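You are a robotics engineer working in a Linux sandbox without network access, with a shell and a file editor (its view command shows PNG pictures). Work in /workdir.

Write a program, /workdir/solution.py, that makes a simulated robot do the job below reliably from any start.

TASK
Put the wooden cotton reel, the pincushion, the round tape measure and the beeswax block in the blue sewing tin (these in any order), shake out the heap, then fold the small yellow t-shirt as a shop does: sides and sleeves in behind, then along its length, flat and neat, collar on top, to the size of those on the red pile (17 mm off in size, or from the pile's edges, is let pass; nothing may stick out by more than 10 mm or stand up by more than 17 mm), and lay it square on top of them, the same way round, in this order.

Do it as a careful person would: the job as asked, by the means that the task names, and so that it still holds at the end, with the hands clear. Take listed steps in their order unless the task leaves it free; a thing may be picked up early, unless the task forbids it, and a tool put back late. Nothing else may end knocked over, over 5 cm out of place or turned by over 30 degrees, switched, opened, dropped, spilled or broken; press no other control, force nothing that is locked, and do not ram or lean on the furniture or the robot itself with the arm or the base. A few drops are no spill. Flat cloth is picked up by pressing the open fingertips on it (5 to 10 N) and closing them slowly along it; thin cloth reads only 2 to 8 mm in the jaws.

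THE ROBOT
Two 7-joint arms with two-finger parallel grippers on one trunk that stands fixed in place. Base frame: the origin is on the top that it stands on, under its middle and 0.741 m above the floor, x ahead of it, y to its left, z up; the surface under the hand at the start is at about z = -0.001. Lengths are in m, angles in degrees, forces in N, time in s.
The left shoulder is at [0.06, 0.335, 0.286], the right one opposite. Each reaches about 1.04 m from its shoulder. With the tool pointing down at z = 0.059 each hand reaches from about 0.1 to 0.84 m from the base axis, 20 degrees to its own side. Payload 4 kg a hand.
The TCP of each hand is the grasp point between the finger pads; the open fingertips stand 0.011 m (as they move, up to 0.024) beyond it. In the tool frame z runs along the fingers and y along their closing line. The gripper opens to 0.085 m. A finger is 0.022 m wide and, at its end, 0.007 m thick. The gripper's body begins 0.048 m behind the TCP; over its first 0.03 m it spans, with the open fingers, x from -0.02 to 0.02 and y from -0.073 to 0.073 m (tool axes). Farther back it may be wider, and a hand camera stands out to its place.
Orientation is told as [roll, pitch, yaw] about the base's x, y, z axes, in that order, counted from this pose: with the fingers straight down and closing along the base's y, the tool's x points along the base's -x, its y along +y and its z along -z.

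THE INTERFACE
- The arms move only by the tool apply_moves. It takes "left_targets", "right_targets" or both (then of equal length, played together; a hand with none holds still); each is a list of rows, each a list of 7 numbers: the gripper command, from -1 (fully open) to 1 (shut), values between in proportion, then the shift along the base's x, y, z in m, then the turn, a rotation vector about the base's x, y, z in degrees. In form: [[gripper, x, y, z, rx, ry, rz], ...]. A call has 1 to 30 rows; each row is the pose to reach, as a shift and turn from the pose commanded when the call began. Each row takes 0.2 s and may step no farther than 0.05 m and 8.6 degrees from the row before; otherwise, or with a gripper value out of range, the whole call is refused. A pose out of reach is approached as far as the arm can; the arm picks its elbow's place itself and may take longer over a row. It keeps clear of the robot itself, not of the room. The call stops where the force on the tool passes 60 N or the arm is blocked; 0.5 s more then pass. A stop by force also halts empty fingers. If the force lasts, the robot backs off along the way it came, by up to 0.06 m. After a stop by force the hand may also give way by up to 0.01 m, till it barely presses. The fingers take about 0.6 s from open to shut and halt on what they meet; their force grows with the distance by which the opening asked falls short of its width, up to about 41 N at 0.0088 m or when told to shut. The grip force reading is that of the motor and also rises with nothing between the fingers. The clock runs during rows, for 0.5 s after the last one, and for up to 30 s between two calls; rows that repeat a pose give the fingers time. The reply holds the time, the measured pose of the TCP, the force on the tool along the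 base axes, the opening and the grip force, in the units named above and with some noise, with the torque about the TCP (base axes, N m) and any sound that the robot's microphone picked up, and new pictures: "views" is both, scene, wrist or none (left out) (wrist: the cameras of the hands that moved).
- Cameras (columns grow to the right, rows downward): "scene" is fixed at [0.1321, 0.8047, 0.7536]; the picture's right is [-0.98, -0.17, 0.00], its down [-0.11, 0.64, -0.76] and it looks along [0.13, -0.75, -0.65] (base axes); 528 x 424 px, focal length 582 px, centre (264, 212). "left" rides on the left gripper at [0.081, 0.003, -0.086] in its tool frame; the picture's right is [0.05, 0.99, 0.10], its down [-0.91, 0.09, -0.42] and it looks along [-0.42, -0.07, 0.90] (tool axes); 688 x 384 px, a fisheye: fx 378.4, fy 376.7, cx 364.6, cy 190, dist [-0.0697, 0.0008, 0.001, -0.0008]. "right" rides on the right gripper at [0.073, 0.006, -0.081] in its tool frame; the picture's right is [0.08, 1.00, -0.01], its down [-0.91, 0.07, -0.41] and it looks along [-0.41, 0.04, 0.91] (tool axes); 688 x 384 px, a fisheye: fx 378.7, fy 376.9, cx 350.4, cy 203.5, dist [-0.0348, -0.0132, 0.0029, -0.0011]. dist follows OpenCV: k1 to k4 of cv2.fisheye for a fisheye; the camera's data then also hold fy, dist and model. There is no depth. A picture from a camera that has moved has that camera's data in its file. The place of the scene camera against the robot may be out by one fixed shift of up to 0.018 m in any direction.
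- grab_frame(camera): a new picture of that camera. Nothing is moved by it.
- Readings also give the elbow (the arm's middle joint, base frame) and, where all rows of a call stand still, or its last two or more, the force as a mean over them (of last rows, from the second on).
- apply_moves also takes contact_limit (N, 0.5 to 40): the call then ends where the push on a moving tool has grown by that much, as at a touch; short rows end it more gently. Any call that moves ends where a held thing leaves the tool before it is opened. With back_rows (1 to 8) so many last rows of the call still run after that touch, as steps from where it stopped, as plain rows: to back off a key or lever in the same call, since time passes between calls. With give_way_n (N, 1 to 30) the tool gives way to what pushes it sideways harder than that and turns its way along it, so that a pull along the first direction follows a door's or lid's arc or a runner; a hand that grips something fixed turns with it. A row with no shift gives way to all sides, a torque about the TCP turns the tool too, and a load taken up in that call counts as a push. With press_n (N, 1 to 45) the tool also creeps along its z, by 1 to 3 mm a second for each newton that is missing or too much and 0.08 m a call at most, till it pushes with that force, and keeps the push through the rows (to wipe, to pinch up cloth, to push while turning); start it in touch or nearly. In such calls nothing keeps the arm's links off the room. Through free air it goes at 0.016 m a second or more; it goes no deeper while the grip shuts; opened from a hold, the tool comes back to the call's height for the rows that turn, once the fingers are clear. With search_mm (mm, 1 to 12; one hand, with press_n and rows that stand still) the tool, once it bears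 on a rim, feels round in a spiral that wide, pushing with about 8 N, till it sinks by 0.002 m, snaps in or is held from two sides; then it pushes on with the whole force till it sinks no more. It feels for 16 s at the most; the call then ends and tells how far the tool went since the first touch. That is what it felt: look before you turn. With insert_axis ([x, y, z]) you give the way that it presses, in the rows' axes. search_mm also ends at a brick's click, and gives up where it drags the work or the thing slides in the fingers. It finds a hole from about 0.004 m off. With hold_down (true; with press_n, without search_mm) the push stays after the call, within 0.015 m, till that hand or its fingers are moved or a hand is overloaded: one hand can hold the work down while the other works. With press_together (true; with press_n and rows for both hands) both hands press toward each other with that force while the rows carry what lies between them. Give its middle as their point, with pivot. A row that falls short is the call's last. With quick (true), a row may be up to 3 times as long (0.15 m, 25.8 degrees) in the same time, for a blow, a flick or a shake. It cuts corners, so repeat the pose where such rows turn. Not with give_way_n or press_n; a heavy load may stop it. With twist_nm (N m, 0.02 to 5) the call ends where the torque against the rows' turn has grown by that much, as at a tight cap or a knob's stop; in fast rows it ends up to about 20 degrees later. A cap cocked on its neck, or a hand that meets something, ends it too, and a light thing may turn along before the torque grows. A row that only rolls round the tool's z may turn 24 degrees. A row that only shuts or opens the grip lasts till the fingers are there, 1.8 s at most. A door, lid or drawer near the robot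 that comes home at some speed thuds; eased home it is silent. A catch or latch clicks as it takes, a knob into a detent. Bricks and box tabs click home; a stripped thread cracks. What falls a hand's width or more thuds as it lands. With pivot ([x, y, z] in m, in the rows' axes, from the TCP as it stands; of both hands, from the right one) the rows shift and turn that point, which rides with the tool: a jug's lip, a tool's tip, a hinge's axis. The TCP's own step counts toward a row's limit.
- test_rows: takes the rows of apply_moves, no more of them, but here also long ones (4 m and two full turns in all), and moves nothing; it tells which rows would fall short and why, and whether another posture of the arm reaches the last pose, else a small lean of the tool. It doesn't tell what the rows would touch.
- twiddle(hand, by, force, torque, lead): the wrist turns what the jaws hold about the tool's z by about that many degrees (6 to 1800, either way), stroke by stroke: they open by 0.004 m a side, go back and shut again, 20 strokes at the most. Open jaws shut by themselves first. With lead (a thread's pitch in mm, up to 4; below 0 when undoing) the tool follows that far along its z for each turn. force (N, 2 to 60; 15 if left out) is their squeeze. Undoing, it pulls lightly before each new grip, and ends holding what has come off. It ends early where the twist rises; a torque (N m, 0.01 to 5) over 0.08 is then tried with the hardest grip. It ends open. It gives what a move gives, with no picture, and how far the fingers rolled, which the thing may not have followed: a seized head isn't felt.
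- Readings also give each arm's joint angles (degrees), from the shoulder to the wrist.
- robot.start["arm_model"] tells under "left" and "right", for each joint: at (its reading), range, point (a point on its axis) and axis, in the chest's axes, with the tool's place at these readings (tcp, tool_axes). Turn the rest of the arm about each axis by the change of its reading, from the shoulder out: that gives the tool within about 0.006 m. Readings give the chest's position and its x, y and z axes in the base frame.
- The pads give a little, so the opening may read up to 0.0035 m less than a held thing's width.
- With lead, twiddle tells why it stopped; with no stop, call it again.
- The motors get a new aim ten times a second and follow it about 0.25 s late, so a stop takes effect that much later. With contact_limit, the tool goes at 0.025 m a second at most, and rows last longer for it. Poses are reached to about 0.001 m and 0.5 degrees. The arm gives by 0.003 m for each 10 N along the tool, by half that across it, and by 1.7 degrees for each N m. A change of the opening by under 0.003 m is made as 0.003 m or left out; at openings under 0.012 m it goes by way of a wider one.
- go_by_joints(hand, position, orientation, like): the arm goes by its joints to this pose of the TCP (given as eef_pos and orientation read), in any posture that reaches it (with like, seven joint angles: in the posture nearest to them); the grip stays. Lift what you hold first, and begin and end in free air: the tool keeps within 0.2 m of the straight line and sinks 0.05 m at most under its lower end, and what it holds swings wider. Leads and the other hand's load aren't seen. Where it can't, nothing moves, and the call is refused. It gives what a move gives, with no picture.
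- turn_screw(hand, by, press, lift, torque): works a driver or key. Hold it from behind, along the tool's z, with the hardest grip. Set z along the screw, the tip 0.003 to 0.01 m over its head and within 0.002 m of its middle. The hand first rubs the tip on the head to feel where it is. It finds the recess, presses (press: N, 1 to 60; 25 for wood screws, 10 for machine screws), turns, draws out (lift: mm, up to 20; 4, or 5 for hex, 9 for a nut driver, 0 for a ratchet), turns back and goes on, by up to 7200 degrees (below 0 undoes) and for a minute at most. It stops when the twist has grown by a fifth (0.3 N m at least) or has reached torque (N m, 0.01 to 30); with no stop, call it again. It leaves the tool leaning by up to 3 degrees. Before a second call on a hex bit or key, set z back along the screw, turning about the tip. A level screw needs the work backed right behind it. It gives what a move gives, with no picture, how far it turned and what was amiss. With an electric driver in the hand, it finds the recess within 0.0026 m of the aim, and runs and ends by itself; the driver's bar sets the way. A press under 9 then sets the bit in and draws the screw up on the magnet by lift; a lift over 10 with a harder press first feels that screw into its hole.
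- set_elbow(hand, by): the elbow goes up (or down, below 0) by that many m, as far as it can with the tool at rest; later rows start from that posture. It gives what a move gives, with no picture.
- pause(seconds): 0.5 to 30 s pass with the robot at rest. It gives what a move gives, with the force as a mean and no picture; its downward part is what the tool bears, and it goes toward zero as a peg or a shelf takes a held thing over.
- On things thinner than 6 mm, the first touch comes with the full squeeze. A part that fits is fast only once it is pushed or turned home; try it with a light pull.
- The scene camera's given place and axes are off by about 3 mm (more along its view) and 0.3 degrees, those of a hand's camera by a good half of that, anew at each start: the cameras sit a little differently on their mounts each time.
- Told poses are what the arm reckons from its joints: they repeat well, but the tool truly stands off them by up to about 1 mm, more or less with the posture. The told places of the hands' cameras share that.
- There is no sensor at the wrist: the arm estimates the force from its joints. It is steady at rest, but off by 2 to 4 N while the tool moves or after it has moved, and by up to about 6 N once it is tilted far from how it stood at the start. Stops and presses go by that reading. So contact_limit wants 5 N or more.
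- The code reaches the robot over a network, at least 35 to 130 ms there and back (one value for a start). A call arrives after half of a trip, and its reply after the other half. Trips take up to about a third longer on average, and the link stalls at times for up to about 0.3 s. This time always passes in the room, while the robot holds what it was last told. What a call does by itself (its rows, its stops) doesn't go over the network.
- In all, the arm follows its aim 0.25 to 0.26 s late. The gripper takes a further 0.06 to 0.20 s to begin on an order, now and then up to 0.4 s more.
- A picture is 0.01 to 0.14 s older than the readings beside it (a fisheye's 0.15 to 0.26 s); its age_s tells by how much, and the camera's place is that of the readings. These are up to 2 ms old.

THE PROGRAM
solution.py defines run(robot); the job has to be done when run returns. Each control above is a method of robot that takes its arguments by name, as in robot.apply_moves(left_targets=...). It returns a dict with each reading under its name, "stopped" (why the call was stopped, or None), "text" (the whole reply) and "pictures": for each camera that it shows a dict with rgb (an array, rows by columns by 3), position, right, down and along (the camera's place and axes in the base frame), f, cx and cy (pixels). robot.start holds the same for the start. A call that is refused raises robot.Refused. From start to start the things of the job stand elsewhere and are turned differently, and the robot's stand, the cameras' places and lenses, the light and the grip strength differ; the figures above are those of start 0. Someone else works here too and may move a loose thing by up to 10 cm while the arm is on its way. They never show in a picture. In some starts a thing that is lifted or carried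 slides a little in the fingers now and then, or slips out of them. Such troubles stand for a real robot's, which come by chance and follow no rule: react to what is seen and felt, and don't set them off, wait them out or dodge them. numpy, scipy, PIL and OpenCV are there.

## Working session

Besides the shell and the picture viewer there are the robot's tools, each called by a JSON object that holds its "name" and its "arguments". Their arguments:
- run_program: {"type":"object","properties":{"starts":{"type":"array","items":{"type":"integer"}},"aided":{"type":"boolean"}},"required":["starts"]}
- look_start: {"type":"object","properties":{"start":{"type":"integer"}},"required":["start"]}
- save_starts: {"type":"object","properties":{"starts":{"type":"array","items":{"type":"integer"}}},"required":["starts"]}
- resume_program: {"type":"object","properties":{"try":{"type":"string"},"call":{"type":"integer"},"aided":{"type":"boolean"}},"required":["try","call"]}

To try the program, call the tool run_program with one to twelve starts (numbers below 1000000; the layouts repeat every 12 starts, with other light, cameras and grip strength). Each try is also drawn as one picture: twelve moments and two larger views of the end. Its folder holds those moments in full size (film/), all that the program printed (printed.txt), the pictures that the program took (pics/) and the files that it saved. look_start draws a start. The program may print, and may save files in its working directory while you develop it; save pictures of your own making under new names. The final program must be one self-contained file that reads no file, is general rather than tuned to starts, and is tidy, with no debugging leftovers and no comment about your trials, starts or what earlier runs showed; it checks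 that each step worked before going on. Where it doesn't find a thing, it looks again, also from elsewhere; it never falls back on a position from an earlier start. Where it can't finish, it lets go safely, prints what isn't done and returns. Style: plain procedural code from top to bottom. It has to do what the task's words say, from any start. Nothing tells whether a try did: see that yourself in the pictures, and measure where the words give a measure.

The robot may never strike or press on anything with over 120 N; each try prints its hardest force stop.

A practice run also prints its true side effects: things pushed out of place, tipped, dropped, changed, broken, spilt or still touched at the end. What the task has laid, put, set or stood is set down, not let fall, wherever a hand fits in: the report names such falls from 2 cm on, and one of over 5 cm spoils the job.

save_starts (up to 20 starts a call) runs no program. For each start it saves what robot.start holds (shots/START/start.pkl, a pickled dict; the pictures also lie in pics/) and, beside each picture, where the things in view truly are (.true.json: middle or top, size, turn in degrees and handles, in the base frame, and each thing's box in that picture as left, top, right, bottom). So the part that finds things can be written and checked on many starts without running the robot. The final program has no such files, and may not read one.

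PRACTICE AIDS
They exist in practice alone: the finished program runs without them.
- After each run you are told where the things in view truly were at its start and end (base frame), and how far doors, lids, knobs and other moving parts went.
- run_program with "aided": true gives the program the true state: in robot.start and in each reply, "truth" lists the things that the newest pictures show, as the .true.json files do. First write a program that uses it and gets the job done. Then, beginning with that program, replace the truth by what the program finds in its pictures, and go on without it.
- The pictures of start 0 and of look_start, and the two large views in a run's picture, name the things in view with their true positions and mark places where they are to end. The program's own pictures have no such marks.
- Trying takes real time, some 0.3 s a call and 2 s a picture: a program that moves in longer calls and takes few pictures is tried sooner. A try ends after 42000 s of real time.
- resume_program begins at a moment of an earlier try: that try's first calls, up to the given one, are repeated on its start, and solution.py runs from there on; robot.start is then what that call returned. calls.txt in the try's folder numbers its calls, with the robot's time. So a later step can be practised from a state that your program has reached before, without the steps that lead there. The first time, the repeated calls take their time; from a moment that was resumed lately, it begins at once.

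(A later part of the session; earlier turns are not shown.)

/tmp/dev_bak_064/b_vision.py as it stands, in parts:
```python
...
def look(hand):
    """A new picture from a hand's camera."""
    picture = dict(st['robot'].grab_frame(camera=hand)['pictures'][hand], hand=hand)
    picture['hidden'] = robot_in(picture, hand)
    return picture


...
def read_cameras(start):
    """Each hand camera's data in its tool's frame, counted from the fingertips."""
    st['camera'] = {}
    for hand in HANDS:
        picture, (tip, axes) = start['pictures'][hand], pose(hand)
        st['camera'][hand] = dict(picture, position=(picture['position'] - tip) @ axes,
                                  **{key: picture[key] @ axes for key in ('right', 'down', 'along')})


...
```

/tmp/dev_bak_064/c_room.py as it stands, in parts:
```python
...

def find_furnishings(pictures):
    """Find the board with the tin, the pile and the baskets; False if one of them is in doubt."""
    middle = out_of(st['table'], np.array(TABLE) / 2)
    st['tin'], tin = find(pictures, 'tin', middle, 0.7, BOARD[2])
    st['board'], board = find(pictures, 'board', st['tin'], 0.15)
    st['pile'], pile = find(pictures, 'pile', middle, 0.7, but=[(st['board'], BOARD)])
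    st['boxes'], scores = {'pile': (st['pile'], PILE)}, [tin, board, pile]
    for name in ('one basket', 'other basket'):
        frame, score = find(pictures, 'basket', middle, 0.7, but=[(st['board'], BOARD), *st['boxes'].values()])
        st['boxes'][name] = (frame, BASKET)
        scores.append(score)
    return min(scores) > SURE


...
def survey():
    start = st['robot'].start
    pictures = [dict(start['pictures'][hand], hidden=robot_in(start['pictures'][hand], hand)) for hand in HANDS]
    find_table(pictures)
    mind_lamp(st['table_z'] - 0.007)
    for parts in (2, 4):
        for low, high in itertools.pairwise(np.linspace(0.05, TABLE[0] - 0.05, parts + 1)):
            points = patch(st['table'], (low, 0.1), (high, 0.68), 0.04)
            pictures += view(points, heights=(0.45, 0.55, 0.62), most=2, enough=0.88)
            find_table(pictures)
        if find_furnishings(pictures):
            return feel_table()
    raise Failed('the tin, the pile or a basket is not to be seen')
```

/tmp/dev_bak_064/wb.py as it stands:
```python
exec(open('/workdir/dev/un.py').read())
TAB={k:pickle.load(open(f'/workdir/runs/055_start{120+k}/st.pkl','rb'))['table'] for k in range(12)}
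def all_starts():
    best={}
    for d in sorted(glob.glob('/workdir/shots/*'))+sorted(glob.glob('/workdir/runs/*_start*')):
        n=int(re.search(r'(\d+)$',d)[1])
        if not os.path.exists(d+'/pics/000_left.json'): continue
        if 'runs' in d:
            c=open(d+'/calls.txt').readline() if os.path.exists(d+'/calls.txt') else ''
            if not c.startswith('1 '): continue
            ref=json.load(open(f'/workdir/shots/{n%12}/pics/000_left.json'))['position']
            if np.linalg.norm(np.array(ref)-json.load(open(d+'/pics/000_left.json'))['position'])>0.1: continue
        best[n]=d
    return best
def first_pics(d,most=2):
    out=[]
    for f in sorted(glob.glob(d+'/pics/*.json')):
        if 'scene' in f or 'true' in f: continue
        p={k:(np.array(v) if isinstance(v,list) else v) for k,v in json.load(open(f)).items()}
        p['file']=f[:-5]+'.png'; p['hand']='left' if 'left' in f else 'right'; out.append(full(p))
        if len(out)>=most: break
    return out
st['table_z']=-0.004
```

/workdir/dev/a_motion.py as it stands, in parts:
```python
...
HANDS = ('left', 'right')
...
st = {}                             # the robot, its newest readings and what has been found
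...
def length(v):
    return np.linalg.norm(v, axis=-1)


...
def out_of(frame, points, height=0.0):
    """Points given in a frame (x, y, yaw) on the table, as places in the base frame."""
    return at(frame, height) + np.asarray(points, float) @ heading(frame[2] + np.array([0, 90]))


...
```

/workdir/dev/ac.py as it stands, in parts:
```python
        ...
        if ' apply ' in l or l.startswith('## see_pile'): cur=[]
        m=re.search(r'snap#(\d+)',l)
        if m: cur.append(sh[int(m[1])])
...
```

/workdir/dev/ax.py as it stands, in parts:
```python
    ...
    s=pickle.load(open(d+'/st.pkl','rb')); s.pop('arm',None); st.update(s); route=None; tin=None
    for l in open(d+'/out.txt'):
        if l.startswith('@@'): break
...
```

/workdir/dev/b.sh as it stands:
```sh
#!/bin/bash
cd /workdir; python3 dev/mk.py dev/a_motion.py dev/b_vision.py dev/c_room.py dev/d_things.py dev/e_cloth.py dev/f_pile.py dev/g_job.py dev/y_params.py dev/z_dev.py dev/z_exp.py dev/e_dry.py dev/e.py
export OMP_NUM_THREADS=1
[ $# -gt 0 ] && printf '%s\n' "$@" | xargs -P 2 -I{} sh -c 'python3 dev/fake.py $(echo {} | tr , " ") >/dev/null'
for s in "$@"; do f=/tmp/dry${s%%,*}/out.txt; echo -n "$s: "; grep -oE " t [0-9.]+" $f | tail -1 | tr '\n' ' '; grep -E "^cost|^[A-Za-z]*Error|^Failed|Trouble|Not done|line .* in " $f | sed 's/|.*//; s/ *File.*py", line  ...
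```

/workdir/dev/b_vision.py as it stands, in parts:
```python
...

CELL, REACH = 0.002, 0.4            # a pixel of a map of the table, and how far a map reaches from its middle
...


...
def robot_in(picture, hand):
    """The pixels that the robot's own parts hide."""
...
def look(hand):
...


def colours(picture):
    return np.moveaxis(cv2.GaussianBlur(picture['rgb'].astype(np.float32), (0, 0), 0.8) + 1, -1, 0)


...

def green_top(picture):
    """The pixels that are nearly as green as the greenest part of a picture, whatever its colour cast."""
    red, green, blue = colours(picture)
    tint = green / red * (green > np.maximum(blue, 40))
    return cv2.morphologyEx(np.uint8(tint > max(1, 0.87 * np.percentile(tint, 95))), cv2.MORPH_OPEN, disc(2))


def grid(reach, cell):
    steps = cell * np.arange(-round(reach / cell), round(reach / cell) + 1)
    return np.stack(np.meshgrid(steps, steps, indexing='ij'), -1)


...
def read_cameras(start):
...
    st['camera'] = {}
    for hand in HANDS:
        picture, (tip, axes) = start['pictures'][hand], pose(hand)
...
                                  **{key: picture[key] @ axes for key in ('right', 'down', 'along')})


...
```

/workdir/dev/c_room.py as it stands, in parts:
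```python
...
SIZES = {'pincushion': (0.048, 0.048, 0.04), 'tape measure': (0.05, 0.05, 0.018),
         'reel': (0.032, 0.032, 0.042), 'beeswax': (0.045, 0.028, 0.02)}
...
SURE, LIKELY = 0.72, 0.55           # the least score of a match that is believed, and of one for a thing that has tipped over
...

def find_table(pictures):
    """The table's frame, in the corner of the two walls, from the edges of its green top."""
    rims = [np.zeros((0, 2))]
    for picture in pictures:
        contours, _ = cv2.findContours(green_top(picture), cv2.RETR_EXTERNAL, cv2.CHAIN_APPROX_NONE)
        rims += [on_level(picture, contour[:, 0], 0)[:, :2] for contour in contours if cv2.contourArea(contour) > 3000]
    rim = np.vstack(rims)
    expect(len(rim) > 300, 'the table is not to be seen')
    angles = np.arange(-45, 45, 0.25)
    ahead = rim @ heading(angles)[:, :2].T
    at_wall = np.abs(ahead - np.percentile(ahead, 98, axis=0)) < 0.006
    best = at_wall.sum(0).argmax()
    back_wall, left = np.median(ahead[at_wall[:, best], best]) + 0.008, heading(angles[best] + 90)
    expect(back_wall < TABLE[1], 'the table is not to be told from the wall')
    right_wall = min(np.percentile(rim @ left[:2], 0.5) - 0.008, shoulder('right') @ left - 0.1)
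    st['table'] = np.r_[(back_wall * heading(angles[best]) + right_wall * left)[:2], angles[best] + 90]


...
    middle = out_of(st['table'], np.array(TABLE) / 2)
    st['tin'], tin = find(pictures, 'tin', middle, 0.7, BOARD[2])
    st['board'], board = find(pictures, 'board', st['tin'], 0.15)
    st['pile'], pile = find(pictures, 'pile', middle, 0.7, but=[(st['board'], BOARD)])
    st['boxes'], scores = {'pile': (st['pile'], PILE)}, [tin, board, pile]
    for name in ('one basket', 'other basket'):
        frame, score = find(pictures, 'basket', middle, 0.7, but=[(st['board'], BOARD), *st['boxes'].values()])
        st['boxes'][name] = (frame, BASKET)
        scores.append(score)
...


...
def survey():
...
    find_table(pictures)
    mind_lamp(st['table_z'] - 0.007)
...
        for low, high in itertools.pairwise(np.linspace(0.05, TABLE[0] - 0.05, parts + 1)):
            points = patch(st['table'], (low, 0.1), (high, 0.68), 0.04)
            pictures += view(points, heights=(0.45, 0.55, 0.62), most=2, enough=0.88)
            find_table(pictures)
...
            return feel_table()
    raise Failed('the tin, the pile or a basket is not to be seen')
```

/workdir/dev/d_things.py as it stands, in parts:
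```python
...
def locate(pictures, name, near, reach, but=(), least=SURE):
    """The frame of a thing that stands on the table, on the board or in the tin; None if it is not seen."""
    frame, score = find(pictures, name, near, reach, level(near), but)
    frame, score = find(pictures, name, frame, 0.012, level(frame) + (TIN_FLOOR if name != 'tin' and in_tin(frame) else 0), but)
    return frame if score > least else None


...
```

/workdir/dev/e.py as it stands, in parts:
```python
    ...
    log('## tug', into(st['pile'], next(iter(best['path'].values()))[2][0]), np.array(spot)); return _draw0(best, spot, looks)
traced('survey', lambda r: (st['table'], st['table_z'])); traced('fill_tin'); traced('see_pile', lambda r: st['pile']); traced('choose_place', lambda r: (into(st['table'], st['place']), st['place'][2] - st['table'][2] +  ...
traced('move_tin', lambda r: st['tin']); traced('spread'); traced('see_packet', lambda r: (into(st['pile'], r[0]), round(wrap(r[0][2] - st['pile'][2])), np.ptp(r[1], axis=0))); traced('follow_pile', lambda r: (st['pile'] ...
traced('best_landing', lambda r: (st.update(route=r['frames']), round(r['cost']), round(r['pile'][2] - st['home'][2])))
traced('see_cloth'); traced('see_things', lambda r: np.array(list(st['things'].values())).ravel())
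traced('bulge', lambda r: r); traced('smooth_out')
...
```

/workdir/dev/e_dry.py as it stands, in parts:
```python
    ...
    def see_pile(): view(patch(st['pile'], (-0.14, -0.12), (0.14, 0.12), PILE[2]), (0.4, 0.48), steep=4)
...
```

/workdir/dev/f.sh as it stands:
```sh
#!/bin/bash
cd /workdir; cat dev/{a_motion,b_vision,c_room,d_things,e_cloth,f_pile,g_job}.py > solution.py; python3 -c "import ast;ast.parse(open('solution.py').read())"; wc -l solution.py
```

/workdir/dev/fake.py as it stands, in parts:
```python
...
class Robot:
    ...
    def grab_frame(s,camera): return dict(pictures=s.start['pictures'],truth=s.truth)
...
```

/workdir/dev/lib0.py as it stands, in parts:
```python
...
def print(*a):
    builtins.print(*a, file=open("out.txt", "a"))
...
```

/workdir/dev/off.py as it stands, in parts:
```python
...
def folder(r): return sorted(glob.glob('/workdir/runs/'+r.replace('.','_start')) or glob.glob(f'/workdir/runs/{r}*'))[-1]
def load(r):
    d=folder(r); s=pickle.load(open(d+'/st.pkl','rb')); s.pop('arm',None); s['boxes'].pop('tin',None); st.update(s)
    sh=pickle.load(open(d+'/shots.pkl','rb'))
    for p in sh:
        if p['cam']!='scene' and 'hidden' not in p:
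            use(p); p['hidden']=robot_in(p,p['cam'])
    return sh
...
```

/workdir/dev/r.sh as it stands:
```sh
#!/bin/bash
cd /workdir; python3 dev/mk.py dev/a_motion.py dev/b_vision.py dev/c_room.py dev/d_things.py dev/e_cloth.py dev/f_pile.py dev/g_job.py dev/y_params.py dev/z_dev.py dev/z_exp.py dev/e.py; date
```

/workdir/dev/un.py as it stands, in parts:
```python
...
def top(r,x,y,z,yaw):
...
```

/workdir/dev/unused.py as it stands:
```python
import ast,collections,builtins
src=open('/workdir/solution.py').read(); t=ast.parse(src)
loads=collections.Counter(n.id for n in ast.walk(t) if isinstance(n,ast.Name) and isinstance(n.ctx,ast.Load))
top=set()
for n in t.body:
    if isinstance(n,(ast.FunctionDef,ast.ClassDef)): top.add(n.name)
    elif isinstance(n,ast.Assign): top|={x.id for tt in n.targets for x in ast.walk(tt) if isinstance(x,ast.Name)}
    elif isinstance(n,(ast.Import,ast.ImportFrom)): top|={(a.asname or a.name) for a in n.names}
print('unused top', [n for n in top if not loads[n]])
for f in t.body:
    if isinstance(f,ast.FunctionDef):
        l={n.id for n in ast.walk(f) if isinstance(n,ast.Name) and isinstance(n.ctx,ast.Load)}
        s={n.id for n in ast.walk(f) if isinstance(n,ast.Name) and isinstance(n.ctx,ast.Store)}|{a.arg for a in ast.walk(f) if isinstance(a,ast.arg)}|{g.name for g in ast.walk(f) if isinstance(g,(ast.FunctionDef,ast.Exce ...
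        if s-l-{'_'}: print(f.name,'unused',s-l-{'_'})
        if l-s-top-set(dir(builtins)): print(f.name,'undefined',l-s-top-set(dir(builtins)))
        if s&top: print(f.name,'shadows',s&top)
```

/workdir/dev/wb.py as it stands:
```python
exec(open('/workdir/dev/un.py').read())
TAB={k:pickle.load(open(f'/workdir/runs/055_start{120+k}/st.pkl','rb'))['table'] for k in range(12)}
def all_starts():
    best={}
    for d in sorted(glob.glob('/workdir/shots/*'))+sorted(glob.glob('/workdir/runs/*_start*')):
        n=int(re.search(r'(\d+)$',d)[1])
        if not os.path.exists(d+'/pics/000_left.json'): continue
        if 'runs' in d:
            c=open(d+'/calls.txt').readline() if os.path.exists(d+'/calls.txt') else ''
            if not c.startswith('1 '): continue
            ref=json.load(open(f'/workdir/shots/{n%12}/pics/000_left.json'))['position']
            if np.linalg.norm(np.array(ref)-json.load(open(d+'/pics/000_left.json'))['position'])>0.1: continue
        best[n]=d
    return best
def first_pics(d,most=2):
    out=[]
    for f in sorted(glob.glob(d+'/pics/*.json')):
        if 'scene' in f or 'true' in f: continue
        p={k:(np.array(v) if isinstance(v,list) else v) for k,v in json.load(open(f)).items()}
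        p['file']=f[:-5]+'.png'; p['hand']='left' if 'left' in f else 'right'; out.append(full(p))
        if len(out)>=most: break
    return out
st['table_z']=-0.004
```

```bash
cd /workdir; python3 - <<'E'
def edit(f,pairs):
    s=open(f).read()
    for a,b in pairs:
        assert s.count(a)==1,(a,s.count(a)); s=s.replace(a,b)
    open(f,'w').write(s)
s=open('dev/c_room.py').read(); gt=s[s.index('def green_top'):s.index('def find_table')]
edit('dev/c_room.py',[(gt,''),
('''def find_furnishings(pictures):
    """Find the board with the tin, the pile and the baskets; False if one of them is in doubt."""''','''def find_furnishings(pictures, least):
    """Find the board with the tin, the pile and the baskets; False if one of them has less than the least score."""'''),
('return min(scores) > SURE','return min(scores) > least'),
('''    start = st['robot'].start
    pictures = [dict(start['pictures'][hand], hidden=robot_in(start['pictures'][hand], hand)) for hand in HANDS]
''','''    pictures = [look(hand) for hand in HANDS]
'''),
('for parts in (2, 4):','for parts, least in ((2, SURE), (4, LIKELY)):'),
('if find_furnishings(pictures):','if find_furnishings(pictures, least):')])
edit('dev/b_vision.py',[
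('''and how far a map reaches from its middle
''','''and how far a map reaches from its middle
TOP_COLOUR = (0.81, 1.0, 0.75)      # red, green and blue of the table's top without a colour cast
'''),
('''    """A new picture from a hand's camera."""
    picture = dict(st['robot'].grab_frame(camera=hand)['pictures'][hand], hand=hand)
    picture['hidden'] = robot_in(picture, hand)
    return picture
''','''    """A new picture from a hand's camera, without most of its colour cast."""
    picture = st['robot'].grab_frame(camera=hand)['pictures'][hand]
    return dict(picture, hand=hand, hidden=robot_in(picture, hand), rgb=np.minimum(picture['rgb'] * st['camera'][hand]['gains'], 255))
'''),
('def grid(reach, cell):',gt+'def grid(reach, cell):'),
('''    """Each hand camera's data in its tool's frame, counted from the fingertips."""''','''    """Each hand camera's data in its tool's frame, counted from the fingertips, and the gains that balance its colours."""'''),
('''        st['camera'][hand] = dict(picture, position=(picture['position'] - tip) @ axes,
''','''        top = np.median(np.vstack([TOP_COLOUR, picture['rgb'][green_top(picture) > 0]]), 0)
        st['camera'][hand] = dict(picture, gains=(TOP_COLOUR / top * top[1]) ** 0.75, position=(picture['position'] - tip) @ axes,
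''')])
E
cat > /tmp/s10.py <<'E'
exec(open('/workdir/dev/wb.py').read())
G=((1,1,1),(0.88,1,1),(1.12,1,1),(1,1,0.88),(1,1,1.12))
def c8(p,g): return np.clip(p['rgb']*np.array(g),0,255).astype(np.uint8)
for d in sorted(glob.glob('/workdir/runs/%s*/shots.pkl'%sys.argv[1])):
    r=d.split('/')[-2].replace('_start','.'); sh=load(r); cur=[]; grp={}; first={p['hand']:p for p in first_pics(folder(r))}
    for l in open(folder(r)+'/out.txt'):
        m=re.search(r'snap#(\d+)',l)
        if m: cur.append(sh[int(m[1])])
        m=re.match(r'## (survey|see_things|see_pile|fill_tin)',l)
        if m: grp.setdefault(m[1],[]).append(cur); cur=[]
    def gains(p,g):
        p=dict(p,rgb=c8(p,g)); top=np.median(np.vstack([TOP_COLOUR,p['rgb'][green_top(p)>0]]),0); return (TOP_COLOUR/top*top[1])**0.75
    ref=None; out=[]
    for g in (None,)+G:
        K={h:gains(first[h],g) for h in HANDS} if g else None
        cast=lambda ps: [dict(p,rgb=np.minimum(c8(p,g)*K[p['cam']],255)) for p in ps] if g else ps
        S=[]; _f=find
        def find(*a,**k): x=_f(*a,**k); S.append(x[1]); return x
        find_furnishings(cast(grp['survey'][0]),0); F=[st['tin'],st['board'],st['pile'].copy(),*sorted([st['boxes'][n][0] for n in ('one basket','other basket')],key=lambda f:f[1])]
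        sc=list(S)
        for ps in (cast(grp['see_things'][0]),cast(grp['see_things'][-1])):
          th={}
          for name in reversed(SIZES):
            th[name]=locate(ps,name,st['board'],0.24,[(f,SIZES[o]) for o,f in th.items()],0); sc.append(S[-1]); F.append(th[name])
        view=lambda *a,**k: cast(grp['see_pile'][0]); see_pile(); sc.append(S[-1]); F.append(out_of(st['pile'],(0.1,0)))
        find=_f; F=np.array(F)[:,:2]; ref=F if ref is None else ref
        out.append(sc); e=length(F-ref)
        if e[:5].max()>0.012 or e[5:].max()>0.003 or min(sc)<SURE: print('  !',r,g,np.array(sc).round(2),e)
    print(r,np.min(out[1:],0).round(2),'change',(np.array(out[1])-out[0]).min().round(2),flush=True)
E
export OMP_NUM_THREADS=1; (timeout 560 python3 /tmp/s10.py 055 > /tmp/o1 2>&1 &  timeout 560 python3 /tmp/s10.py 056 > /tmp/o2 2>&1; wait); cat /tmp/o1 /tmp/o2
```

```text
  ! 055.120 None [1.2  1.09 1.06 1.26 1.25 1.41 1.46 1.43 1.28 0.73 0.77 0.65 0.55 1.02] [0. 0. 0. 0. 0. 0. 0. 0. 0. 0. 0. 0. 0. 0.]
  ! 055.120 (1, 1, 1) [1.21 1.1  1.07 1.24 1.25 1.41 1.46 1.44 1.26 0.71 0.77 0.65 0.52 1.04] [0.001 0.001 0.    0.    0.    0.    0.    0.    0.    0.    0.    0.001 0.    0.002]
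  ! 055.120 (0.88, 1, 1) [1.21 1.1  1.07 1.26 1.25 1.41 1.46 1.44 1.27 0.72 0.77 0.65 0.52 1.03] [0.    0.    0.    0.    0.    0.    0.    0.    0.    0.    0.    0.    0.    0.001]
  ! 055.120 (1.12, 1, 1) [1.22 1.11 1.07 1.22 1.25 1.41 1.46 1.44 1.25 0.71 0.77 0.65 0.51 1.04] [0.001 0.001 0.    0.    0.    0.    0.    0.    0.    0.    0.    0.001 0.    0.002]
  ! 055.120 (1, 1, 0.88) [1.22 1.1  1.07 1.24 1.25 1.41 1.46 1.44 1.27 0.71 0.77 0.65 0.52 1.04] [0.001 0.001 0.    0.    0.    0.    0.    0.    0.    0.    0.    0.001 0.    0.002]
  ! 055.120 (1, 1, 1.12) [1.21 1.1  1.07 1.24 1.26 1.41 1.46 1.44 1.26 0.72 0.77 0.65 0.51 1.04] [0.001 0.001 0.    0.    0.    0.    0.    0.    0.    0.    0.    0.001 0.    0.002]
055.120 [1.21 1.1  1.07 1.22 1.25 1.41 1.46 1.44 1.25 0.71 0.77 0.65 0.51 1.03] change -0.03
055.121 [1.23 1.15 1.1  1.28 1.28 1.38 1.45 1.42 1.27 1.1  1.06 1.34 0.99 1.13] change -0.01
  ! 055.122 None [1.26 1.2  1.08 1.35 1.04 1.26 1.45 1.42 1.02 0.91 0.8  0.61 0.45 1.11] [0. 0. 0. 0. 0. 0. 0. 0. 0. 0. 0. 0. 0. 0.]
  ! 055.122 (1, 1, 1) [1.28 1.19 1.08 1.35 1.06 1.26 1.46 1.42 1.01 0.91 0.8  0.61 0.45 1.11] [0. 0. 0. 0. 0. 0. 0. 0. 0. 0. 0. 0. 0. 0.]
  ! 055.122 (0.88, 1, 1) [1.28 1.19 1.07 1.36 1.06 1.26 1.46 1.42 1.02 0.91 0.8  0.61 0.45 1.1 ] [0. 0. 0. 0. 0. 0. 0. 0. 0. 0. 0. 0. 0. 0.]
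  ! 055.122 (1.12, 1, 1) [1.28 1.2  1.08 1.34 1.06 1.26 1.46 1.42 1.   0.91 0.8  0.61 0.45 1.11] [0. 0. 0. 0. 0. 0. 0. 0. 0. 0. 0. 0. 0. 0.]
  ! 055.122 (1, 1, 0.88) [1.27 1.19 1.08 1.35 1.05 1.26 1.46 1.42 1.01 0.91 0.8  0.61 0.45 1.11] [0. 0. 0. 0. 0. 0. 0. 0. 0. 0. 0. 0. 0. 0.]
  ! 055.122 (1, 1, 1.12) [1.29 1.19 1.08 1.35 1.06 1.26 1.46 1.41 1.   0.91 0.8  0.61 0.45 1.11] [0. 0. 0. 0. 0. 0. 0. 0. 0. 0. 0. 0. 0. 0.]
055.122 [1.27 1.19 1.07 1.34 1.05 1.26 1.46 1.41 1.   0.91 0.8  0.61 0.45 1.1 ] change -0.01
  ! 055.123 None [1.14 1.12 0.95 1.33 1.11 1.35 1.34 1.32 1.01 0.83 0.73 0.71 0.62 1.01] [0. 0. 0. 0. 0. 0. 0. 0. 0. 0. 0. 0. 0. 0.]
  ! 055.123 (1, 1, 1) [1.12 1.12 0.93 1.33 1.05 1.35 1.34 1.34 1.03 0.81 0.71 0.71 0.64 0.99] [0. 0. 0. 0. 0. 0. 0. 0. 0. 0. 0. 0. 0. 0.]
  ! 055.123 (0.88, 1, 1) [1.11 1.12 0.9  1.31 1.05 1.35 1.34 1.34 1.04 0.82 0.72 0.72 0.64 0.96] [0.    0.    0.    0.001 0.    0.    0.    0.    0.    0.    0.    0.    0.    0.   ]
  ! 055.123 (1.12, 1, 1) [1.12 1.12 0.95 1.33 1.05 1.35 1.34 1.34 1.02 0.81 0.71 0.7  0.63 1.01] [0. 0. 0. 0. 0. 0. 0. 0. 0. 0. 0. 0. 0. 0.]
  ! 055.123 (1, 1, 0.88) [1.09 1.11 0.93 1.32 0.89 1.35 1.34 1.35 1.04 0.8  0.7  0.71 0.64 0.99] [0.    0.    0.    0.    0.026 0.    0.    0.    0.    0.    0.    0.    0.    0.   ]
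  ! 055.123 (1, 1, 1.12) [1.14 1.12 0.93 1.33 1.09 1.35 1.34 1.33 1.02 0.82 0.72 0.71 0.63 0.99] [0. 0. 0. 0. 0. 0. 0. 0. 0. 0. 0. 0. 0. 0.]
055.123 [1.09 1.11 0.9  1.31 0.89 1.35 1.34 1.33 1.02 0.8  0.7  0.7  0.63 0.96] change -0.06
  ! 055.124 None [1.33 1.19 1.13 1.32 1.12 1.3  1.35 1.45 0.97 0.84 0.64 0.84 0.5  1.17] [0. 0. 0. 0. 0. 0. 0. 0. 0. 0. 0. 0. 0. 0.]
  ! 055.124 (1, 1, 1) [1.35 1.19 1.13 1.32 1.1  1.3  1.34 1.42 1.02 0.83 0.62 0.81 0.54 1.16] [0.    0.001 0.    0.    0.    0.    0.    0.    0.    0.    0.001 0.    0.    0.   ]
  ! 055.124 (0.88, 1, 1) [1.34 1.19 1.13 1.32 1.1  1.3  1.34 1.42 1.03 0.83 0.62 0.81 0.54 1.16] [0.    0.001 0.    0.002 0.    0.    0.    0.    0.    0.    0.001 0.    0.    0.001]
  ! 055.124 (1.12, 1, 1) [1.35 1.2  1.13 1.32 1.1  1.3  1.34 1.43 1.01 0.83 0.62 0.81 0.53 1.17] [0. 0. 0. 0. 0. 0. 0. 0. 0. 0. 0. 0. 0. 0.]
  ! 055.124 (1, 1, 0.88) [1.35 1.19 1.13 1.32 1.09 1.3  1.34 1.4  1.03 0.82 0.62 0.8  0.54 1.16] [0.    0.001 0.    0.002 0.    0.    0.    0.    0.    0.    0.001 0.    0.    0.   ]
  ! 055.124 (1, 1, 1.12) [1.35 1.2  1.13 1.32 1.11 1.3  1.34 1.45 1.   0.83 0.63 0.82 0.52 1.17] [0. 0. 0. 0. 0. 0. 0. 0. 0. 0. 0. 0. 0. 0.]
055.124 [1.34 1.19 1.13 1.32 1.09 1.3  1.34 1.4  1.   0.82 0.62 0.8  0.52 1.16] change -0.03
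  ! 055.125 None [1.09 1.06 1.11 1.11 1.   1.42 1.43 1.46 1.22 0.69 0.69 0.79 0.76 1.15] [0. 0. 0. 0. 0. 0. 0. 0. 0. 0. 0. 0. 0. 0.]
  ! 055.125 (1, 1, 1) [1.14 1.06 1.11 1.17 1.14 1.42 1.43 1.46 1.22 0.69 0.7  0.78 0.77 1.16] [0.    0.    0.    0.    0.    0.    0.    0.    0.    0.    0.    0.    0.001 0.001]
  ! 055.125 (0.88, 1, 1) [1.14 1.06 1.11 1.17 1.14 1.42 1.43 1.46 1.22 0.69 0.7  0.78 0.77 1.15] [0.    0.    0.    0.    0.    0.    0.    0.    0.    0.    0.    0.    0.001 0.   ]
  ! 055.125 (1.12, 1, 1) [1.14 1.06 1.12 1.17 1.14 1.42 1.43 1.46 1.22 0.68 0.69 0.77 0.77 1.16] [0.    0.    0.    0.    0.    0.    0.    0.    0.    0.    0.    0.    0.001 0.001]
  ! 055.125 (1, 1, 0.88) [1.11 1.06 1.11 1.16 1.05 1.42 1.43 1.46 1.23 0.68 0.68 0.77 0.77 1.15] [0.    0.    0.    0.    0.    0.    0.    0.    0.    0.    0.    0.    0.001 0.001]
  ! 055.125 (1, 1, 1.12) [1.15 1.06 1.11 1.17 1.17 1.42 1.43 1.45 1.22 0.69 0.71 0.78 0.77 1.16] [0.    0.    0.    0.    0.    0.    0.    0.    0.    0.    0.    0.    0.001 0.001]
055.125 [1.11 1.06 1.11 1.16 1.05 1.42 1.43 1.45 1.22 0.68 0.68 0.77 0.77 1.15] change -0.01
  ! 055.126 None [1.18 0.99 1.11 1.25 1.33 1.38 1.41 1.41 0.98 0.73 0.54 0.98 0.64 1.18] [0. 0. 0. 0. 0. 0. 0. 0. 0. 0. 0. 0. 0. 0.]
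  ! 055.126 (1, 1, 1) [1.19 0.98 1.1  1.25 1.3  1.38 1.41 1.42 0.99 0.73 0.54 0.99 0.65 1.17] [0.    0.    0.    0.    0.    0.    0.    0.    0.    0.    0.    0.    0.    0.001]
  ! 055.126 (0.88, 1, 1) [1.19 0.98 1.1  1.26 1.3  1.38 1.41 1.42 0.99 0.73 0.54 0.99 0.65 1.17] [0.    0.    0.    0.    0.    0.    0.    0.    0.002 0.    0.    0.    0.    0.   ]
  ! 055.126 (1.12, 1, 1) [1.2  0.98 1.11 1.25 1.3  1.38 1.41 1.42 0.99 0.73 0.54 0.98 0.65 1.18] [0.    0.    0.    0.    0.    0.    0.    0.    0.002 0.    0.    0.    0.    0.   ]
  ! 055.126 (1, 1, 0.88) [1.2  0.94 1.11 1.25 1.29 1.37 1.41 1.42 0.99 0.73 0.54 0.98 0.65 1.17] [0.    0.013 0.    0.    0.002 0.    0.    0.001 0.    0.    0.001 0.001 0.    0.001]
  ! 055.126 (1, 1, 1.12) [1.19 0.98 1.11 1.25 1.31 1.38 1.41 1.42 0.99 0.73 0.54 0.99 0.65 1.17] [0.    0.    0.    0.    0.    0.    0.    0.    0.    0.    0.    0.    0.    0.001]
055.126 [1.19 0.94 1.1  1.25 1.29 1.37 1.41 1.42 0.99 0.73 0.54 0.98 0.65 1.17] change -0.03
  ! 055.127 None [1.28 1.12 1.1  1.37 1.14 1.41 1.45 1.42 1.06 0.56 0.42 0.57 0.26 1.12] [0. 0. 0. 0. 0. 0. 0. 0. 0. 0. 0. 0. 0. 0.]
  ! 055.127 (1, 1, 1) [1.28 1.11 1.1  1.37 1.11 1.41 1.45 1.42 1.08 0.55 0.42 0.57 0.3  1.11] [0. 0. 0. 0. 0. 0. 0. 0. 0. 0. 0. 0. 0. 0.]
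  ! 055.127 (0.88, 1, 1) [1.28 1.11 1.1  1.37 1.11 1.41 1.45 1.42 1.08 0.56 0.42 0.57 0.32 1.11] [0. 0. 0. 0. 0. 0. 0. 0. 0. 0. 0. 0. 0. 0.]
  ! 055.127 (1.12, 1, 1) [1.28 1.11 1.1  1.37 1.12 1.41 1.45 1.42 1.07 0.55 0.42 0.57 0.28 1.12] [0. 0. 0. 0. 0. 0. 0. 0. 0. 0. 0. 0. 0. 0.]
  ! 055.127 (1, 1, 0.88) [1.27 1.11 1.1  1.37 1.04 1.41 1.45 1.42 1.08 0.55 0.42 0.57 0.3  1.11] [0.    0.001 0.    0.    0.    0.001 0.    0.001 0.001 0.    0.    0.    0.    0.   ]
  ! 055.127 (1, 1, 1.12) [1.28 1.12 1.1  1.37 1.14 1.41 1.45 1.42 1.08 0.56 0.42 0.58 0.29 1.11] [0. 0. 0. 0. 0. 0. 0. 0. 0. 0. 0. 0. 0. 0.]
055.127 [1.27 1.11 1.1  1.37 1.04 1.41 1.45 1.42 1.07 0.55 0.42 0.57 0.28 1.11] change -0.02
  ! 055.128 None [1.27 1.1  0.96 1.23 1.25 1.34 1.45 1.44 1.16 0.62 0.53 0.58 0.53 1.01] [0. 0. 0. 0. 0. 0. 0. 0. 0. 0. 0. 0. 0. 0.]
  ! 055.128 (1, 1, 1) [1.22 1.09 0.96 1.22 1.05 1.34 1.45 1.45 1.18 0.61 0.53 0.57 0.53 1.01] [0.    0.    0.    0.    0.001 0.    0.    0.    0.    0.001 0.    0.    0.    0.   ]
  ! 055.128 (0.88, 1, 1) [1.22 1.09 0.93 1.22 1.05 1.34 1.45 1.45 1.18 0.62 0.53 0.58 0.53 0.98] [0.    0.    0.    0.    0.001 0.    0.    0.    0.    0.001 0.    0.    0.    0.   ]
  ! 055.128 (1.12, 1, 1) [1.22 1.09 0.99 1.21 1.05 1.34 1.44 1.44 1.18 0.61 0.53 0.57 0.53 1.04] [0.    0.002 0.    0.    0.001 0.    0.    0.001 0.    0.001 0.    0.    0.    0.   ]
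  ! 055.128 (1, 1, 0.88) [1.19 1.09 0.96 1.21 0.98 1.34 1.44 1.44 1.18 0.61 0.53 0.57 0.53 1.01] [0.    0.002 0.    0.    0.001 0.    0.    0.001 0.    0.001 0.    0.    0.    0.   ]
  ! 055.128 (1, 1, 1.12) [1.24 1.09 0.96 1.22 1.13 1.34 1.45 1.44 1.17 0.62 0.53 0.58 0.53 1.01] [0.    0.    0.    0.    0.001 0.    0.    0.    0.    0.    0.    0.    0.    0.   ]
055.128 [1.19 1.09 0.93 1.21 0.98 1.34 1.44 1.44 1.17 0.61 0.53 0.57 0.53 0.98] change -0.19
  ! 056.132 (1, 1, 1) [1.34 1.19 1.07 1.22 1.1  1.36 1.41 1.39 1.16 0.82 0.79 0.77 0.71 1.15] [0. 0. 0. 0. 0. 0. 0. 0. 0. 0. 0. 0. 0. 0.]
  ! 056.132 (0.88, 1, 1) [1.34 1.19 1.07 1.24 1.1  1.36 1.41 1.39 1.18 0.82 0.79 0.77 0.72 1.15] [0. 0. 0. 0. 0. 0. 0. 0. 0. 0. 0. 0. 0. 0.]
  ! 056.132 (1.12, 1, 1) [1.34 1.2  1.08 1.2  1.1  1.36 1.41 1.39 1.15 0.82 0.79 0.77 0.7  1.15] [0.    0.    0.    0.    0.    0.    0.    0.    0.    0.    0.    0.    0.    0.001]
  ! 056.132 (1, 1, 0.88) [1.33 1.19 1.07 1.21 0.97 1.36 1.41 1.4  1.18 0.81 0.78 0.76 0.72 1.15] [0. 0. 0. 0. 0. 0. 0. 0. 0. 0. 0. 0. 0. 0.]
  ! 056.132 (1, 1, 1.12) [1.34 1.19 1.08 1.22 1.17 1.36 1.41 1.39 1.15 0.83 0.8  0.77 0.71 1.15] [0. 0. 0. 0. 0. 0. 0. 0. 0. 0. 0. 0. 0. 0.]
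056.132 [1.33 1.19 1.07 1.2  0.97 1.36 1.41 1.39 1.15 0.81 0.78 0.76 0.7  1.15] change -0.03
056.133 [1.19 1.13 1.11 1.24 1.11 1.4  1.41 1.45 1.29 1.05 0.84 1.2  0.79 1.15] change -0.02
  ! 056.134 None [1.04 1.01 1.09 1.35 0.88 1.29 1.43 1.45 1.19 0.58 0.65 0.52 0.48 1.08] [0. 0. 0. 0. 0. 0. 0. 0. 0. 0. 0. 0. 0. 0.]
  ! 056.134 (1, 1, 1) [1.07 1.02 1.11 1.36 1.   1.29 1.43 1.44 1.15 0.58 0.65 0.51 0.46 1.1 ] [0.    0.    0.    0.    0.    0.    0.    0.    0.    0.    0.    0.001 0.    0.001]
  ! 056.134 (0.88, 1, 1) [1.07 1.02 1.1  1.37 0.99 1.29 1.43 1.44 1.16 0.58 0.65 0.52 0.46 1.1 ] [0.    0.    0.    0.    0.    0.    0.    0.    0.    0.    0.    0.001 0.    0.   ]
  ! 056.134 (1.12, 1, 1) [1.08 1.02 1.11 1.35 1.   1.29 1.43 1.44 1.14 0.58 0.65 0.51 0.46 1.1 ] [0.    0.    0.    0.    0.    0.    0.    0.    0.    0.    0.    0.001 0.    0.   ]
  ! 056.134 (1, 1, 0.88) [1.05 1.01 1.11 1.35 0.9  1.29 1.43 1.45 1.17 0.58 0.64 0.51 0.47 1.1 ] [0.    0.    0.    0.    0.    0.    0.    0.    0.    0.    0.    0.001 0.    0.001]
  ! 056.134 (1, 1, 1.12) [1.09 1.02 1.11 1.36 1.05 1.29 1.43 1.44 1.14 0.58 0.65 0.52 0.46 1.1 ] [0.    0.    0.    0.    0.    0.    0.    0.    0.    0.    0.    0.001 0.    0.001]
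056.134 [1.05 1.01 1.1  1.35 0.9  1.29 1.43 1.44 1.14 0.58 0.64 0.51 0.46 1.1 ] change -0.04
  ! 056.135 None [1.16 1.11 1.06 1.42 0.99 1.4  1.4  1.4  0.97 0.31 0.34 0.24 0.28 1.17] [0. 0. 0. 0. 0. 0. 0. 0. 0. 0. 0. 0. 0. 0.]
  ! 056.135 (1, 1, 1) [1.16 1.11 1.06 1.43 0.99 1.4  1.4  1.4  0.97 0.3  0.34 0.24 0.28 1.17] [0. 0. 0. 0. 0. 0. 0. 0. 0. 0. 0. 0. 0. 0.]
  ! 056.135 (0.88, 1, 1) [1.16 1.11 1.06 1.43 0.99 1.4  1.4  1.4  0.97 0.28 0.34 0.24 0.29 1.17] [0.    0.    0.    0.    0.    0.    0.    0.    0.    0.214 0.    0.    0.    0.   ]
  ! 056.135 (1.12, 1, 1) [1.17 1.11 1.06 1.43 0.99 1.4  1.4  1.4  0.97 0.3  0.34 0.24 0.27 1.17] [0.    0.    0.    0.    0.    0.    0.    0.    0.    0.001 0.    0.    0.    0.   ]
  ! 056.135 (1, 1, 0.88) [1.15 1.11 1.06 1.42 0.98 1.4  1.4  1.4  0.97 0.3  0.34 0.24 0.29 1.17] [0. 0. 0. 0. 0. 0. 0. 0. 0. 0. 0. 0. 0. 0.]
  ! 056.135 (1, 1, 1.12) [1.17 1.11 1.06 1.43 0.99 1.4  1.4  1.39 0.96 0.3  0.34 0.24 0.28 1.17] [0. 0. 0. 0. 0. 0. 0. 0. 0. 0. 0. 0. 0. 0.]
056.135 [1.15 1.11 1.06 1.42 0.98 1.4  1.4  1.39 0.96 0.28 0.34 0.24 0.27 1.17] change -0.01
  ! 056.136 None [1.27 1.15 1.13 1.09 1.22 1.43 1.42 1.43 1.08 0.57 0.53 0.5  0.38 1.11] [0. 0. 0. 0. 0. 0. 0. 0. 0. 0. 0. 0. 0. 0.]
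  ! 056.136 (1, 1, 1) [1.21 1.14 1.11 1.1  1.12 1.43 1.42 1.44 1.07 0.54 0.52 0.5  0.38 1.1 ] [0.    0.001 0.    0.    0.    0.    0.    0.    0.    0.001 0.    0.001 0.    0.001]
  ! 056.136 (0.88, 1, 1) [1.21 1.14 1.11 1.11 1.12 1.43 1.43 1.44 1.06 0.55 0.52 0.5  0.38 1.1 ] [0.    0.004 0.    0.    0.    0.001 0.    0.    0.    0.001 0.    0.001 0.    0.001]
  ! 056.136 (1.12, 1, 1) [1.22 1.14 1.12 1.09 1.15 1.43 1.42 1.44 1.08 0.54 0.52 0.5  0.38 1.11] [0.    0.001 0.    0.    0.    0.    0.    0.    0.    0.001 0.    0.001 0.    0.   ]
  ! 056.136 (1, 1, 0.88) [1.18 1.14 1.11 1.1  1.05 1.43 1.42 1.42 1.07 0.54 0.52 0.49 0.38 1.1 ] [0.    0.001 0.    0.    0.    0.    0.    0.    0.    0.001 0.    0.001 0.    0.001]
  ! 056.136 (1, 1, 1.12) [1.24 1.14 1.12 1.11 1.18 1.43 1.42 1.44 1.07 0.55 0.53 0.51 0.38 1.1 ] [0.    0.001 0.    0.    0.    0.    0.    0.    0.    0.001 0.    0.001 0.    0.001]
056.136 [1.18 1.14 1.11 1.09 1.05 1.43 1.42 1.42 1.06 0.54 0.52 0.49 0.38 1.1 ] change -0.09
  ! 056.137 None [1.21 1.13 1.1  1.25 1.   1.33 1.33 1.4  0.88 0.62 0.75 0.63 0.48 1.15] [0. 0. 0. 0. 0. 0. 0. 0. 0. 0. 0. 0. 0. 0.]
  ! 056.137 (1, 1, 1) [1.21 1.13 1.1  1.25 1.02 1.33 1.33 1.4  0.89 0.63 0.75 0.63 0.48 1.15] [0. 0. 0. 0. 0. 0. 0. 0. 0. 0. 0. 0. 0. 0.]
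  ! 056.137 (0.88, 1, 1) [1.21 1.13 1.1  1.26 1.02 1.33 1.33 1.4  0.89 0.63 0.75 0.63 0.49 1.15] [0. 0. 0. 0. 0. 0. 0. 0. 0. 0. 0. 0. 0. 0.]
  ! 056.137 (1.12, 1, 1) [1.21 1.13 1.1  1.24 1.02 1.33 1.33 1.4  0.9  0.62 0.75 0.63 0.48 1.16] [0.    0.    0.    0.    0.    0.    0.    0.    0.    0.    0.    0.    0.    0.001]
  ! 056.137 (1, 1, 0.88) [1.21 1.13 1.1  1.25 1.   1.33 1.33 1.41 0.89 0.63 0.75 0.63 0.48 1.15] [0.    0.    0.    0.    0.    0.    0.    0.001 0.    0.    0.    0.    0.    0.   ]
  ! 056.137 (1, 1, 1.12) [1.21 1.13 1.1  1.25 1.03 1.33 1.33 1.4  0.89 0.63 0.75 0.63 0.49 1.15] [0. 0. 0. 0. 0. 0. 0. 0. 0. 0. 0. 0. 0. 0.]
056.137 [1.21 1.13 1.1  1.24 1.   1.33 1.33 1.4  0.89 0.62 0.75 0.63 0.48 1.15] change -0.0
056.138 [1.25 1.07 1.09 1.22 1.21 1.27 1.42 1.38 1.01 0.82 0.89 0.87 0.79 1.15] change -0.08
  ! 056.139 None [1.4  1.14 0.92 1.32 1.26 1.39 1.31 1.46 1.18 0.37 0.43 0.64 0.34 1.16] [0. 0. 0. 0. 0. 0. 0. 0. 0. 0. 0. 0. 0. 0.]
  ! 056.139 (1, 1, 1) [1.4  1.14 0.93 1.32 1.26 1.39 1.31 1.46 1.17 0.38 0.43 0.64 0.29 1.16] [0.    0.    0.    0.    0.    0.    0.    0.    0.    0.    0.    0.    0.    0.001]
  ! 056.139 (0.88, 1, 1) [1.4  1.13 0.92 1.33 1.26 1.4  1.31 1.46 1.18 0.38 0.43 0.64 0.32 1.16] [0.002 0.001 0.    0.    0.    0.001 0.    0.001 0.    0.    0.    0.    0.    0.001]
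  ! 056.139 (1.12, 1, 1) [1.4  1.14 0.93 1.32 1.26 1.39 1.31 1.46 1.16 0.38 0.43 0.63 0.33 1.16] [0.    0.    0.    0.    0.    0.    0.    0.    0.    0.    0.    0.    0.203 0.001]
  ! 056.139 (1, 1, 0.88) [1.41 1.14 0.93 1.32 1.26 1.39 1.31 1.46 1.18 0.38 0.43 0.64 0.3  1.16] [0.    0.    0.    0.    0.    0.    0.    0.    0.    0.    0.    0.    0.    0.001]
  ! 056.139 (1, 1, 1.12) [1.4  1.14 0.93 1.33 1.26 1.4  1.31 1.46 1.16 0.38 0.43 0.64 0.29 1.16] [0.002 0.001 0.    0.    0.    0.001 0.    0.    0.    0.    0.    0.    0.    0.001]
056.139 [1.4  1.13 0.92 1.32 1.26 1.39 1.31 1.46 1.16 0.38 0.43 0.63 0.29 1.16] change -0.05
  ! 056.140 None [1.28 1.08 0.97 1.27 1.27 1.32 1.4  1.39 1.06 0.66 0.65 0.64 0.56 1.02] [0. 0. 0. 0. 0. 0. 0. 0. 0. 0. 0. 0. 0. 0.]
  ! 056.140 (1, 1, 1) [1.2  1.08 0.93 1.26 1.02 1.32 1.4  1.4  1.09 0.63 0.64 0.63 0.59 0.98] [0.    0.    0.    0.    0.    0.    0.    0.    0.    0.    0.    0.    0.001 0.001]
  ! 056.140 (0.88, 1, 1) [1.2  1.08 0.9  1.26 1.03 1.32 1.4  1.4  1.09 0.64 0.64 0.64 0.59 0.95] [0.    0.    0.    0.    0.    0.    0.    0.    0.    0.    0.    0.    0.001 0.001]
  ! 056.140 (1.12, 1, 1) [1.21 1.08 0.96 1.26 1.03 1.32 1.4  1.4  1.08 0.63 0.63 0.63 0.59 1.01] [0.    0.    0.    0.    0.    0.    0.    0.    0.    0.    0.    0.    0.001 0.   ]
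  ! 056.140 (1, 1, 0.88) [1.17 1.08 0.93 1.26 0.95 1.32 1.4  1.39 1.09 0.63 0.63 0.62 0.59 0.98] [0.    0.    0.    0.    0.    0.    0.    0.    0.    0.    0.    0.    0.001 0.001]
  ! 056.140 (1, 1, 1.12) [1.23 1.08 0.93 1.27 1.1  1.32 1.4  1.4  1.09 0.64 0.64 0.64 0.59 0.98] [0.    0.    0.    0.    0.    0.    0.    0.    0.    0.    0.    0.    0.001 0.001]
056.140 [1.17 1.08 0.9  1.26 0.95 1.32 1.4  1.39 1.08 0.63 0.63 0.62 0.59 0.95] change -0.25
```

```bash
cd /workdir; cp dev/e_main.py dev/e.py; timeout 400 dev/b.sh 1 11; dev/f.sh; python3 dev/unused.py; cp solution.py keep/final_v3.py; diff keep/final_v2.py solution.py | head -190
```

```text
1:  t 821.5 
11:  t 957.5 
1991 solution.py
unused top ['run']
541a542
> TOP_COLOUR = (0.81, 1.0, 0.75)      # red, green and blue of the table's top without a colour cast
593,596c594,596
<     """A new picture from a hand's camera."""
<     picture = dict(st['robot'].grab_frame(camera=hand)['pictures'][hand], hand=hand)
<     picture['hidden'] = robot_in(picture, hand)
<     return picture
---
>     """A new picture from a hand's camera, without most of its colour cast."""
>     picture = st['robot'].grab_frame(camera=hand)['pictures'][hand]
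>     return dict(picture, hand=hand, hidden=robot_in(picture, hand), rgb=np.minimum(picture['rgb'] * st['camera'][hand]['gains'], 255))
635a636,642
> def green_top(picture):
>     """The pixels that are nearly as green as the greenest part of a picture, whatever its colour cast."""
>     red, green, blue = colours(picture)
>     tint = green / red * (green > np.maximum(blue, 40))
>     return cv2.morphologyEx(np.uint8(tint > max(1, 0.87 * np.percentile(tint, 95))), cv2.MORPH_OPEN, disc(2))
> 
> 
658c665
<     """Each hand camera's data in its tool's frame, counted from the fingertips."""
---
>     """Each hand camera's data in its tool's frame, counted from the fingertips, and the gains that balance its colours."""
662c669,670
<         st['camera'][hand] = dict(picture, position=(picture['position'] - tip) @ axes,
---
>         top = np.median(np.vstack([TOP_COLOUR, picture['rgb'][green_top(picture) > 0]]), 0)
>         st['camera'][hand] = dict(picture, gains=(TOP_COLOUR / top * top[1]) ** 0.75, position=(picture['position'] - tip) @ axes,
861,863c869
<         red, green, blue = colours(picture)
<         top = cv2.morphologyEx(((green > 1.13 * red) & (green > 1.08 * blue) & (green > 40)).astype(np.uint8), cv2.MORPH_OPEN, disc(2))
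<         contours, _ = cv2.findContours(top, cv2.RETR_EXTERNAL, cv2.CHAIN_APPROX_NONE)
---
>         contours, _ = cv2.findContours(green_top(picture), cv2.RETR_EXTERNAL, cv2.CHAIN_APPROX_NONE)
866,867c872
<     if len(rim) < 300:
<         raise Failed('the table is not to be seen')
---
>     expect(len(rim) > 300, 'the table is not to be seen')
872c877,878
<     left = heading(angles[best] + 90)
---
>     back_wall, left = np.median(ahead[at_wall[:, best], best]) + 0.008, heading(angles[best] + 90)
>     expect(back_wall < TABLE[1], 'the table is not to be told from the wall')
874,875c880
<     corner = (np.median(ahead[at_wall[:, best], best]) + 0.008) * heading(angles[best]) + right_wall * left
<     st['table'] = np.r_[corner[:2], angles[best] + 90]
---
>     st['table'] = np.r_[(back_wall * heading(angles[best]) + right_wall * left)[:2], angles[best] + 90]
878,879c883,884
< def find_furnishings(pictures):
<     """Find the board with the tin, the pile and the baskets; False if one of them is in doubt."""
---
> def find_furnishings(pictures, least):
>     """Find the board with the tin, the pile and the baskets; False if one of them has less than the least score."""
889c894
<     return min(scores) > SURE
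---
>     return min(scores) > least
913,914c918
<     start = st['robot'].start
<     pictures = [dict(start['pictures'][hand], hidden=robot_in(start['pictures'][hand], hand)) for hand in HANDS]
---
>     pictures = [look(hand) for hand in HANDS]
917c921
<     for parts in (2, 4):
---
>     for parts, least in ((2, SURE), (4, LIKELY)):
922c926
<         if find_furnishings(pictures):
---
>         if find_furnishings(pictures, least):
1397a1402
> TELLING = 0.001                     # the area of red in a wrong place which tells that the covered pile has moved
1423,1424c1428,1429
< def follow_pile(ways=(1, 1, 1)):
<     """Correct x, y and yaw of the pile's top shirt by what the newest pictures show of it beside the yellow one."""
---
> def follow_pile(ways=(1, 1, 1), least=0.0):
>     """Correct x, y and yaw of the pile's top shirt by what shows of it beside the yellow one, if that explains the least area."""
1433,1434c1438,1440
<     scores = [cv2.matchTemplate(votes.astype(np.float32), body.astype(np.float32), cv2.TM_CCORR) for body in bodies]
<     st['pile'][:] = shifted(st['pile'], *shifts.reshape(-1, 3)[(scores - length(shifts * [1500, 1500, 3])).argmax()] * ways)
---
>     scores = np.array([cv2.matchTemplate(votes.astype(np.float32), body.astype(np.float32), cv2.TM_CCORR) for body in bodies])
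>     scores -= length(shifts * [1500, 1500, 3]) + shifts.any(-1) * least / CELL ** 2
>     st['pile'][:] = shifted(st['pile'], *shifts.reshape(-1, 3)[scores.argmax()] * ways)
1667c1673
< def see_stack():
---
> def see_stack(least=0.0):
1670c1676
<     follow_pile()
---
>     follow_pile(least=least)
1690c1696
<     packet, outline = see_packet(st['pile'])
---
>     packet, outline = see_stack(TELLING)
1697c1703
<             packet, outline = see_packet(st['pile'])
---
>             packet, outline = see_stack(TELLING)
1720c1726
<             packet, outline = see_packet(st['pile'])
---
>             packet, outline = see_stack(TELLING)
1729a1736,1760
> def push_stack(packet, goal, first=None):
>     """Push the pile with the shirt on it, which tells where the red one is as long as that doesn't show."""
>     under = (*into(packet, st['pile']), st['pile'][2] - packet[2])
> 
>     def see():
>         st['pile'][:] = shifted(see_packet(st['pile'])[0], *under)
>         follow_pile(least=TELLING)
> 
>     push_pile(goal, see, first)
> 
> 
> def square_up(landing):
>     """Draw the shirt square on the pile and push that back wherever it is dragged along; give the shirt's frame."""
>     packet, outline = see_stack()
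>     for allowed, play, least in ((0.008, 0.012, 0), (0.0105, 0.025, TELLING), (0.012, 0.025, TELLING), (0.013, 0.025, TELLING)):
>         slipped = -into(landing, st['pile'])[0]
>         if slipped > play and off_square(packet, outline) > allowed:
>             push_stack(packet, landing, (-PILE[0] / 2, 0, 0, slipped + 0.004))
>             packet, outline = see_stack(least)
>         if tug(packet, outline, allowed):
>             packet, outline = see_stack(TELLING)
>     check_stack(packet, outline, 2 * NEAT)
>     return packet
> 
> 
1739,1749c1770
<     slipped = -into(landing, st['pile'])[0]
<     if slipped > 0.012:
<         see_stack()
<         push_pile(landing, see_stack, (-PILE[0] / 2, 0, 0, slipped + 0.004))
<     packet, outline = see_stack()
<     for allowed in (0.008, 0.0105, 0.012, 0.013):
<         if tug(packet, outline, allowed):
<             packet, outline = see_packet(st['pile'])
<     check_stack(packet, outline, 2 * NEAT)
<     under = (*into(packet, st['pile']), st['pile'][2] - packet[2])
<     push_pile(st['home'], lambda: np.copyto(st['pile'], shifted(see_packet(st['pile'])[0], *under)))
---
>     push_stack(square_up(landing), st['home'])
```

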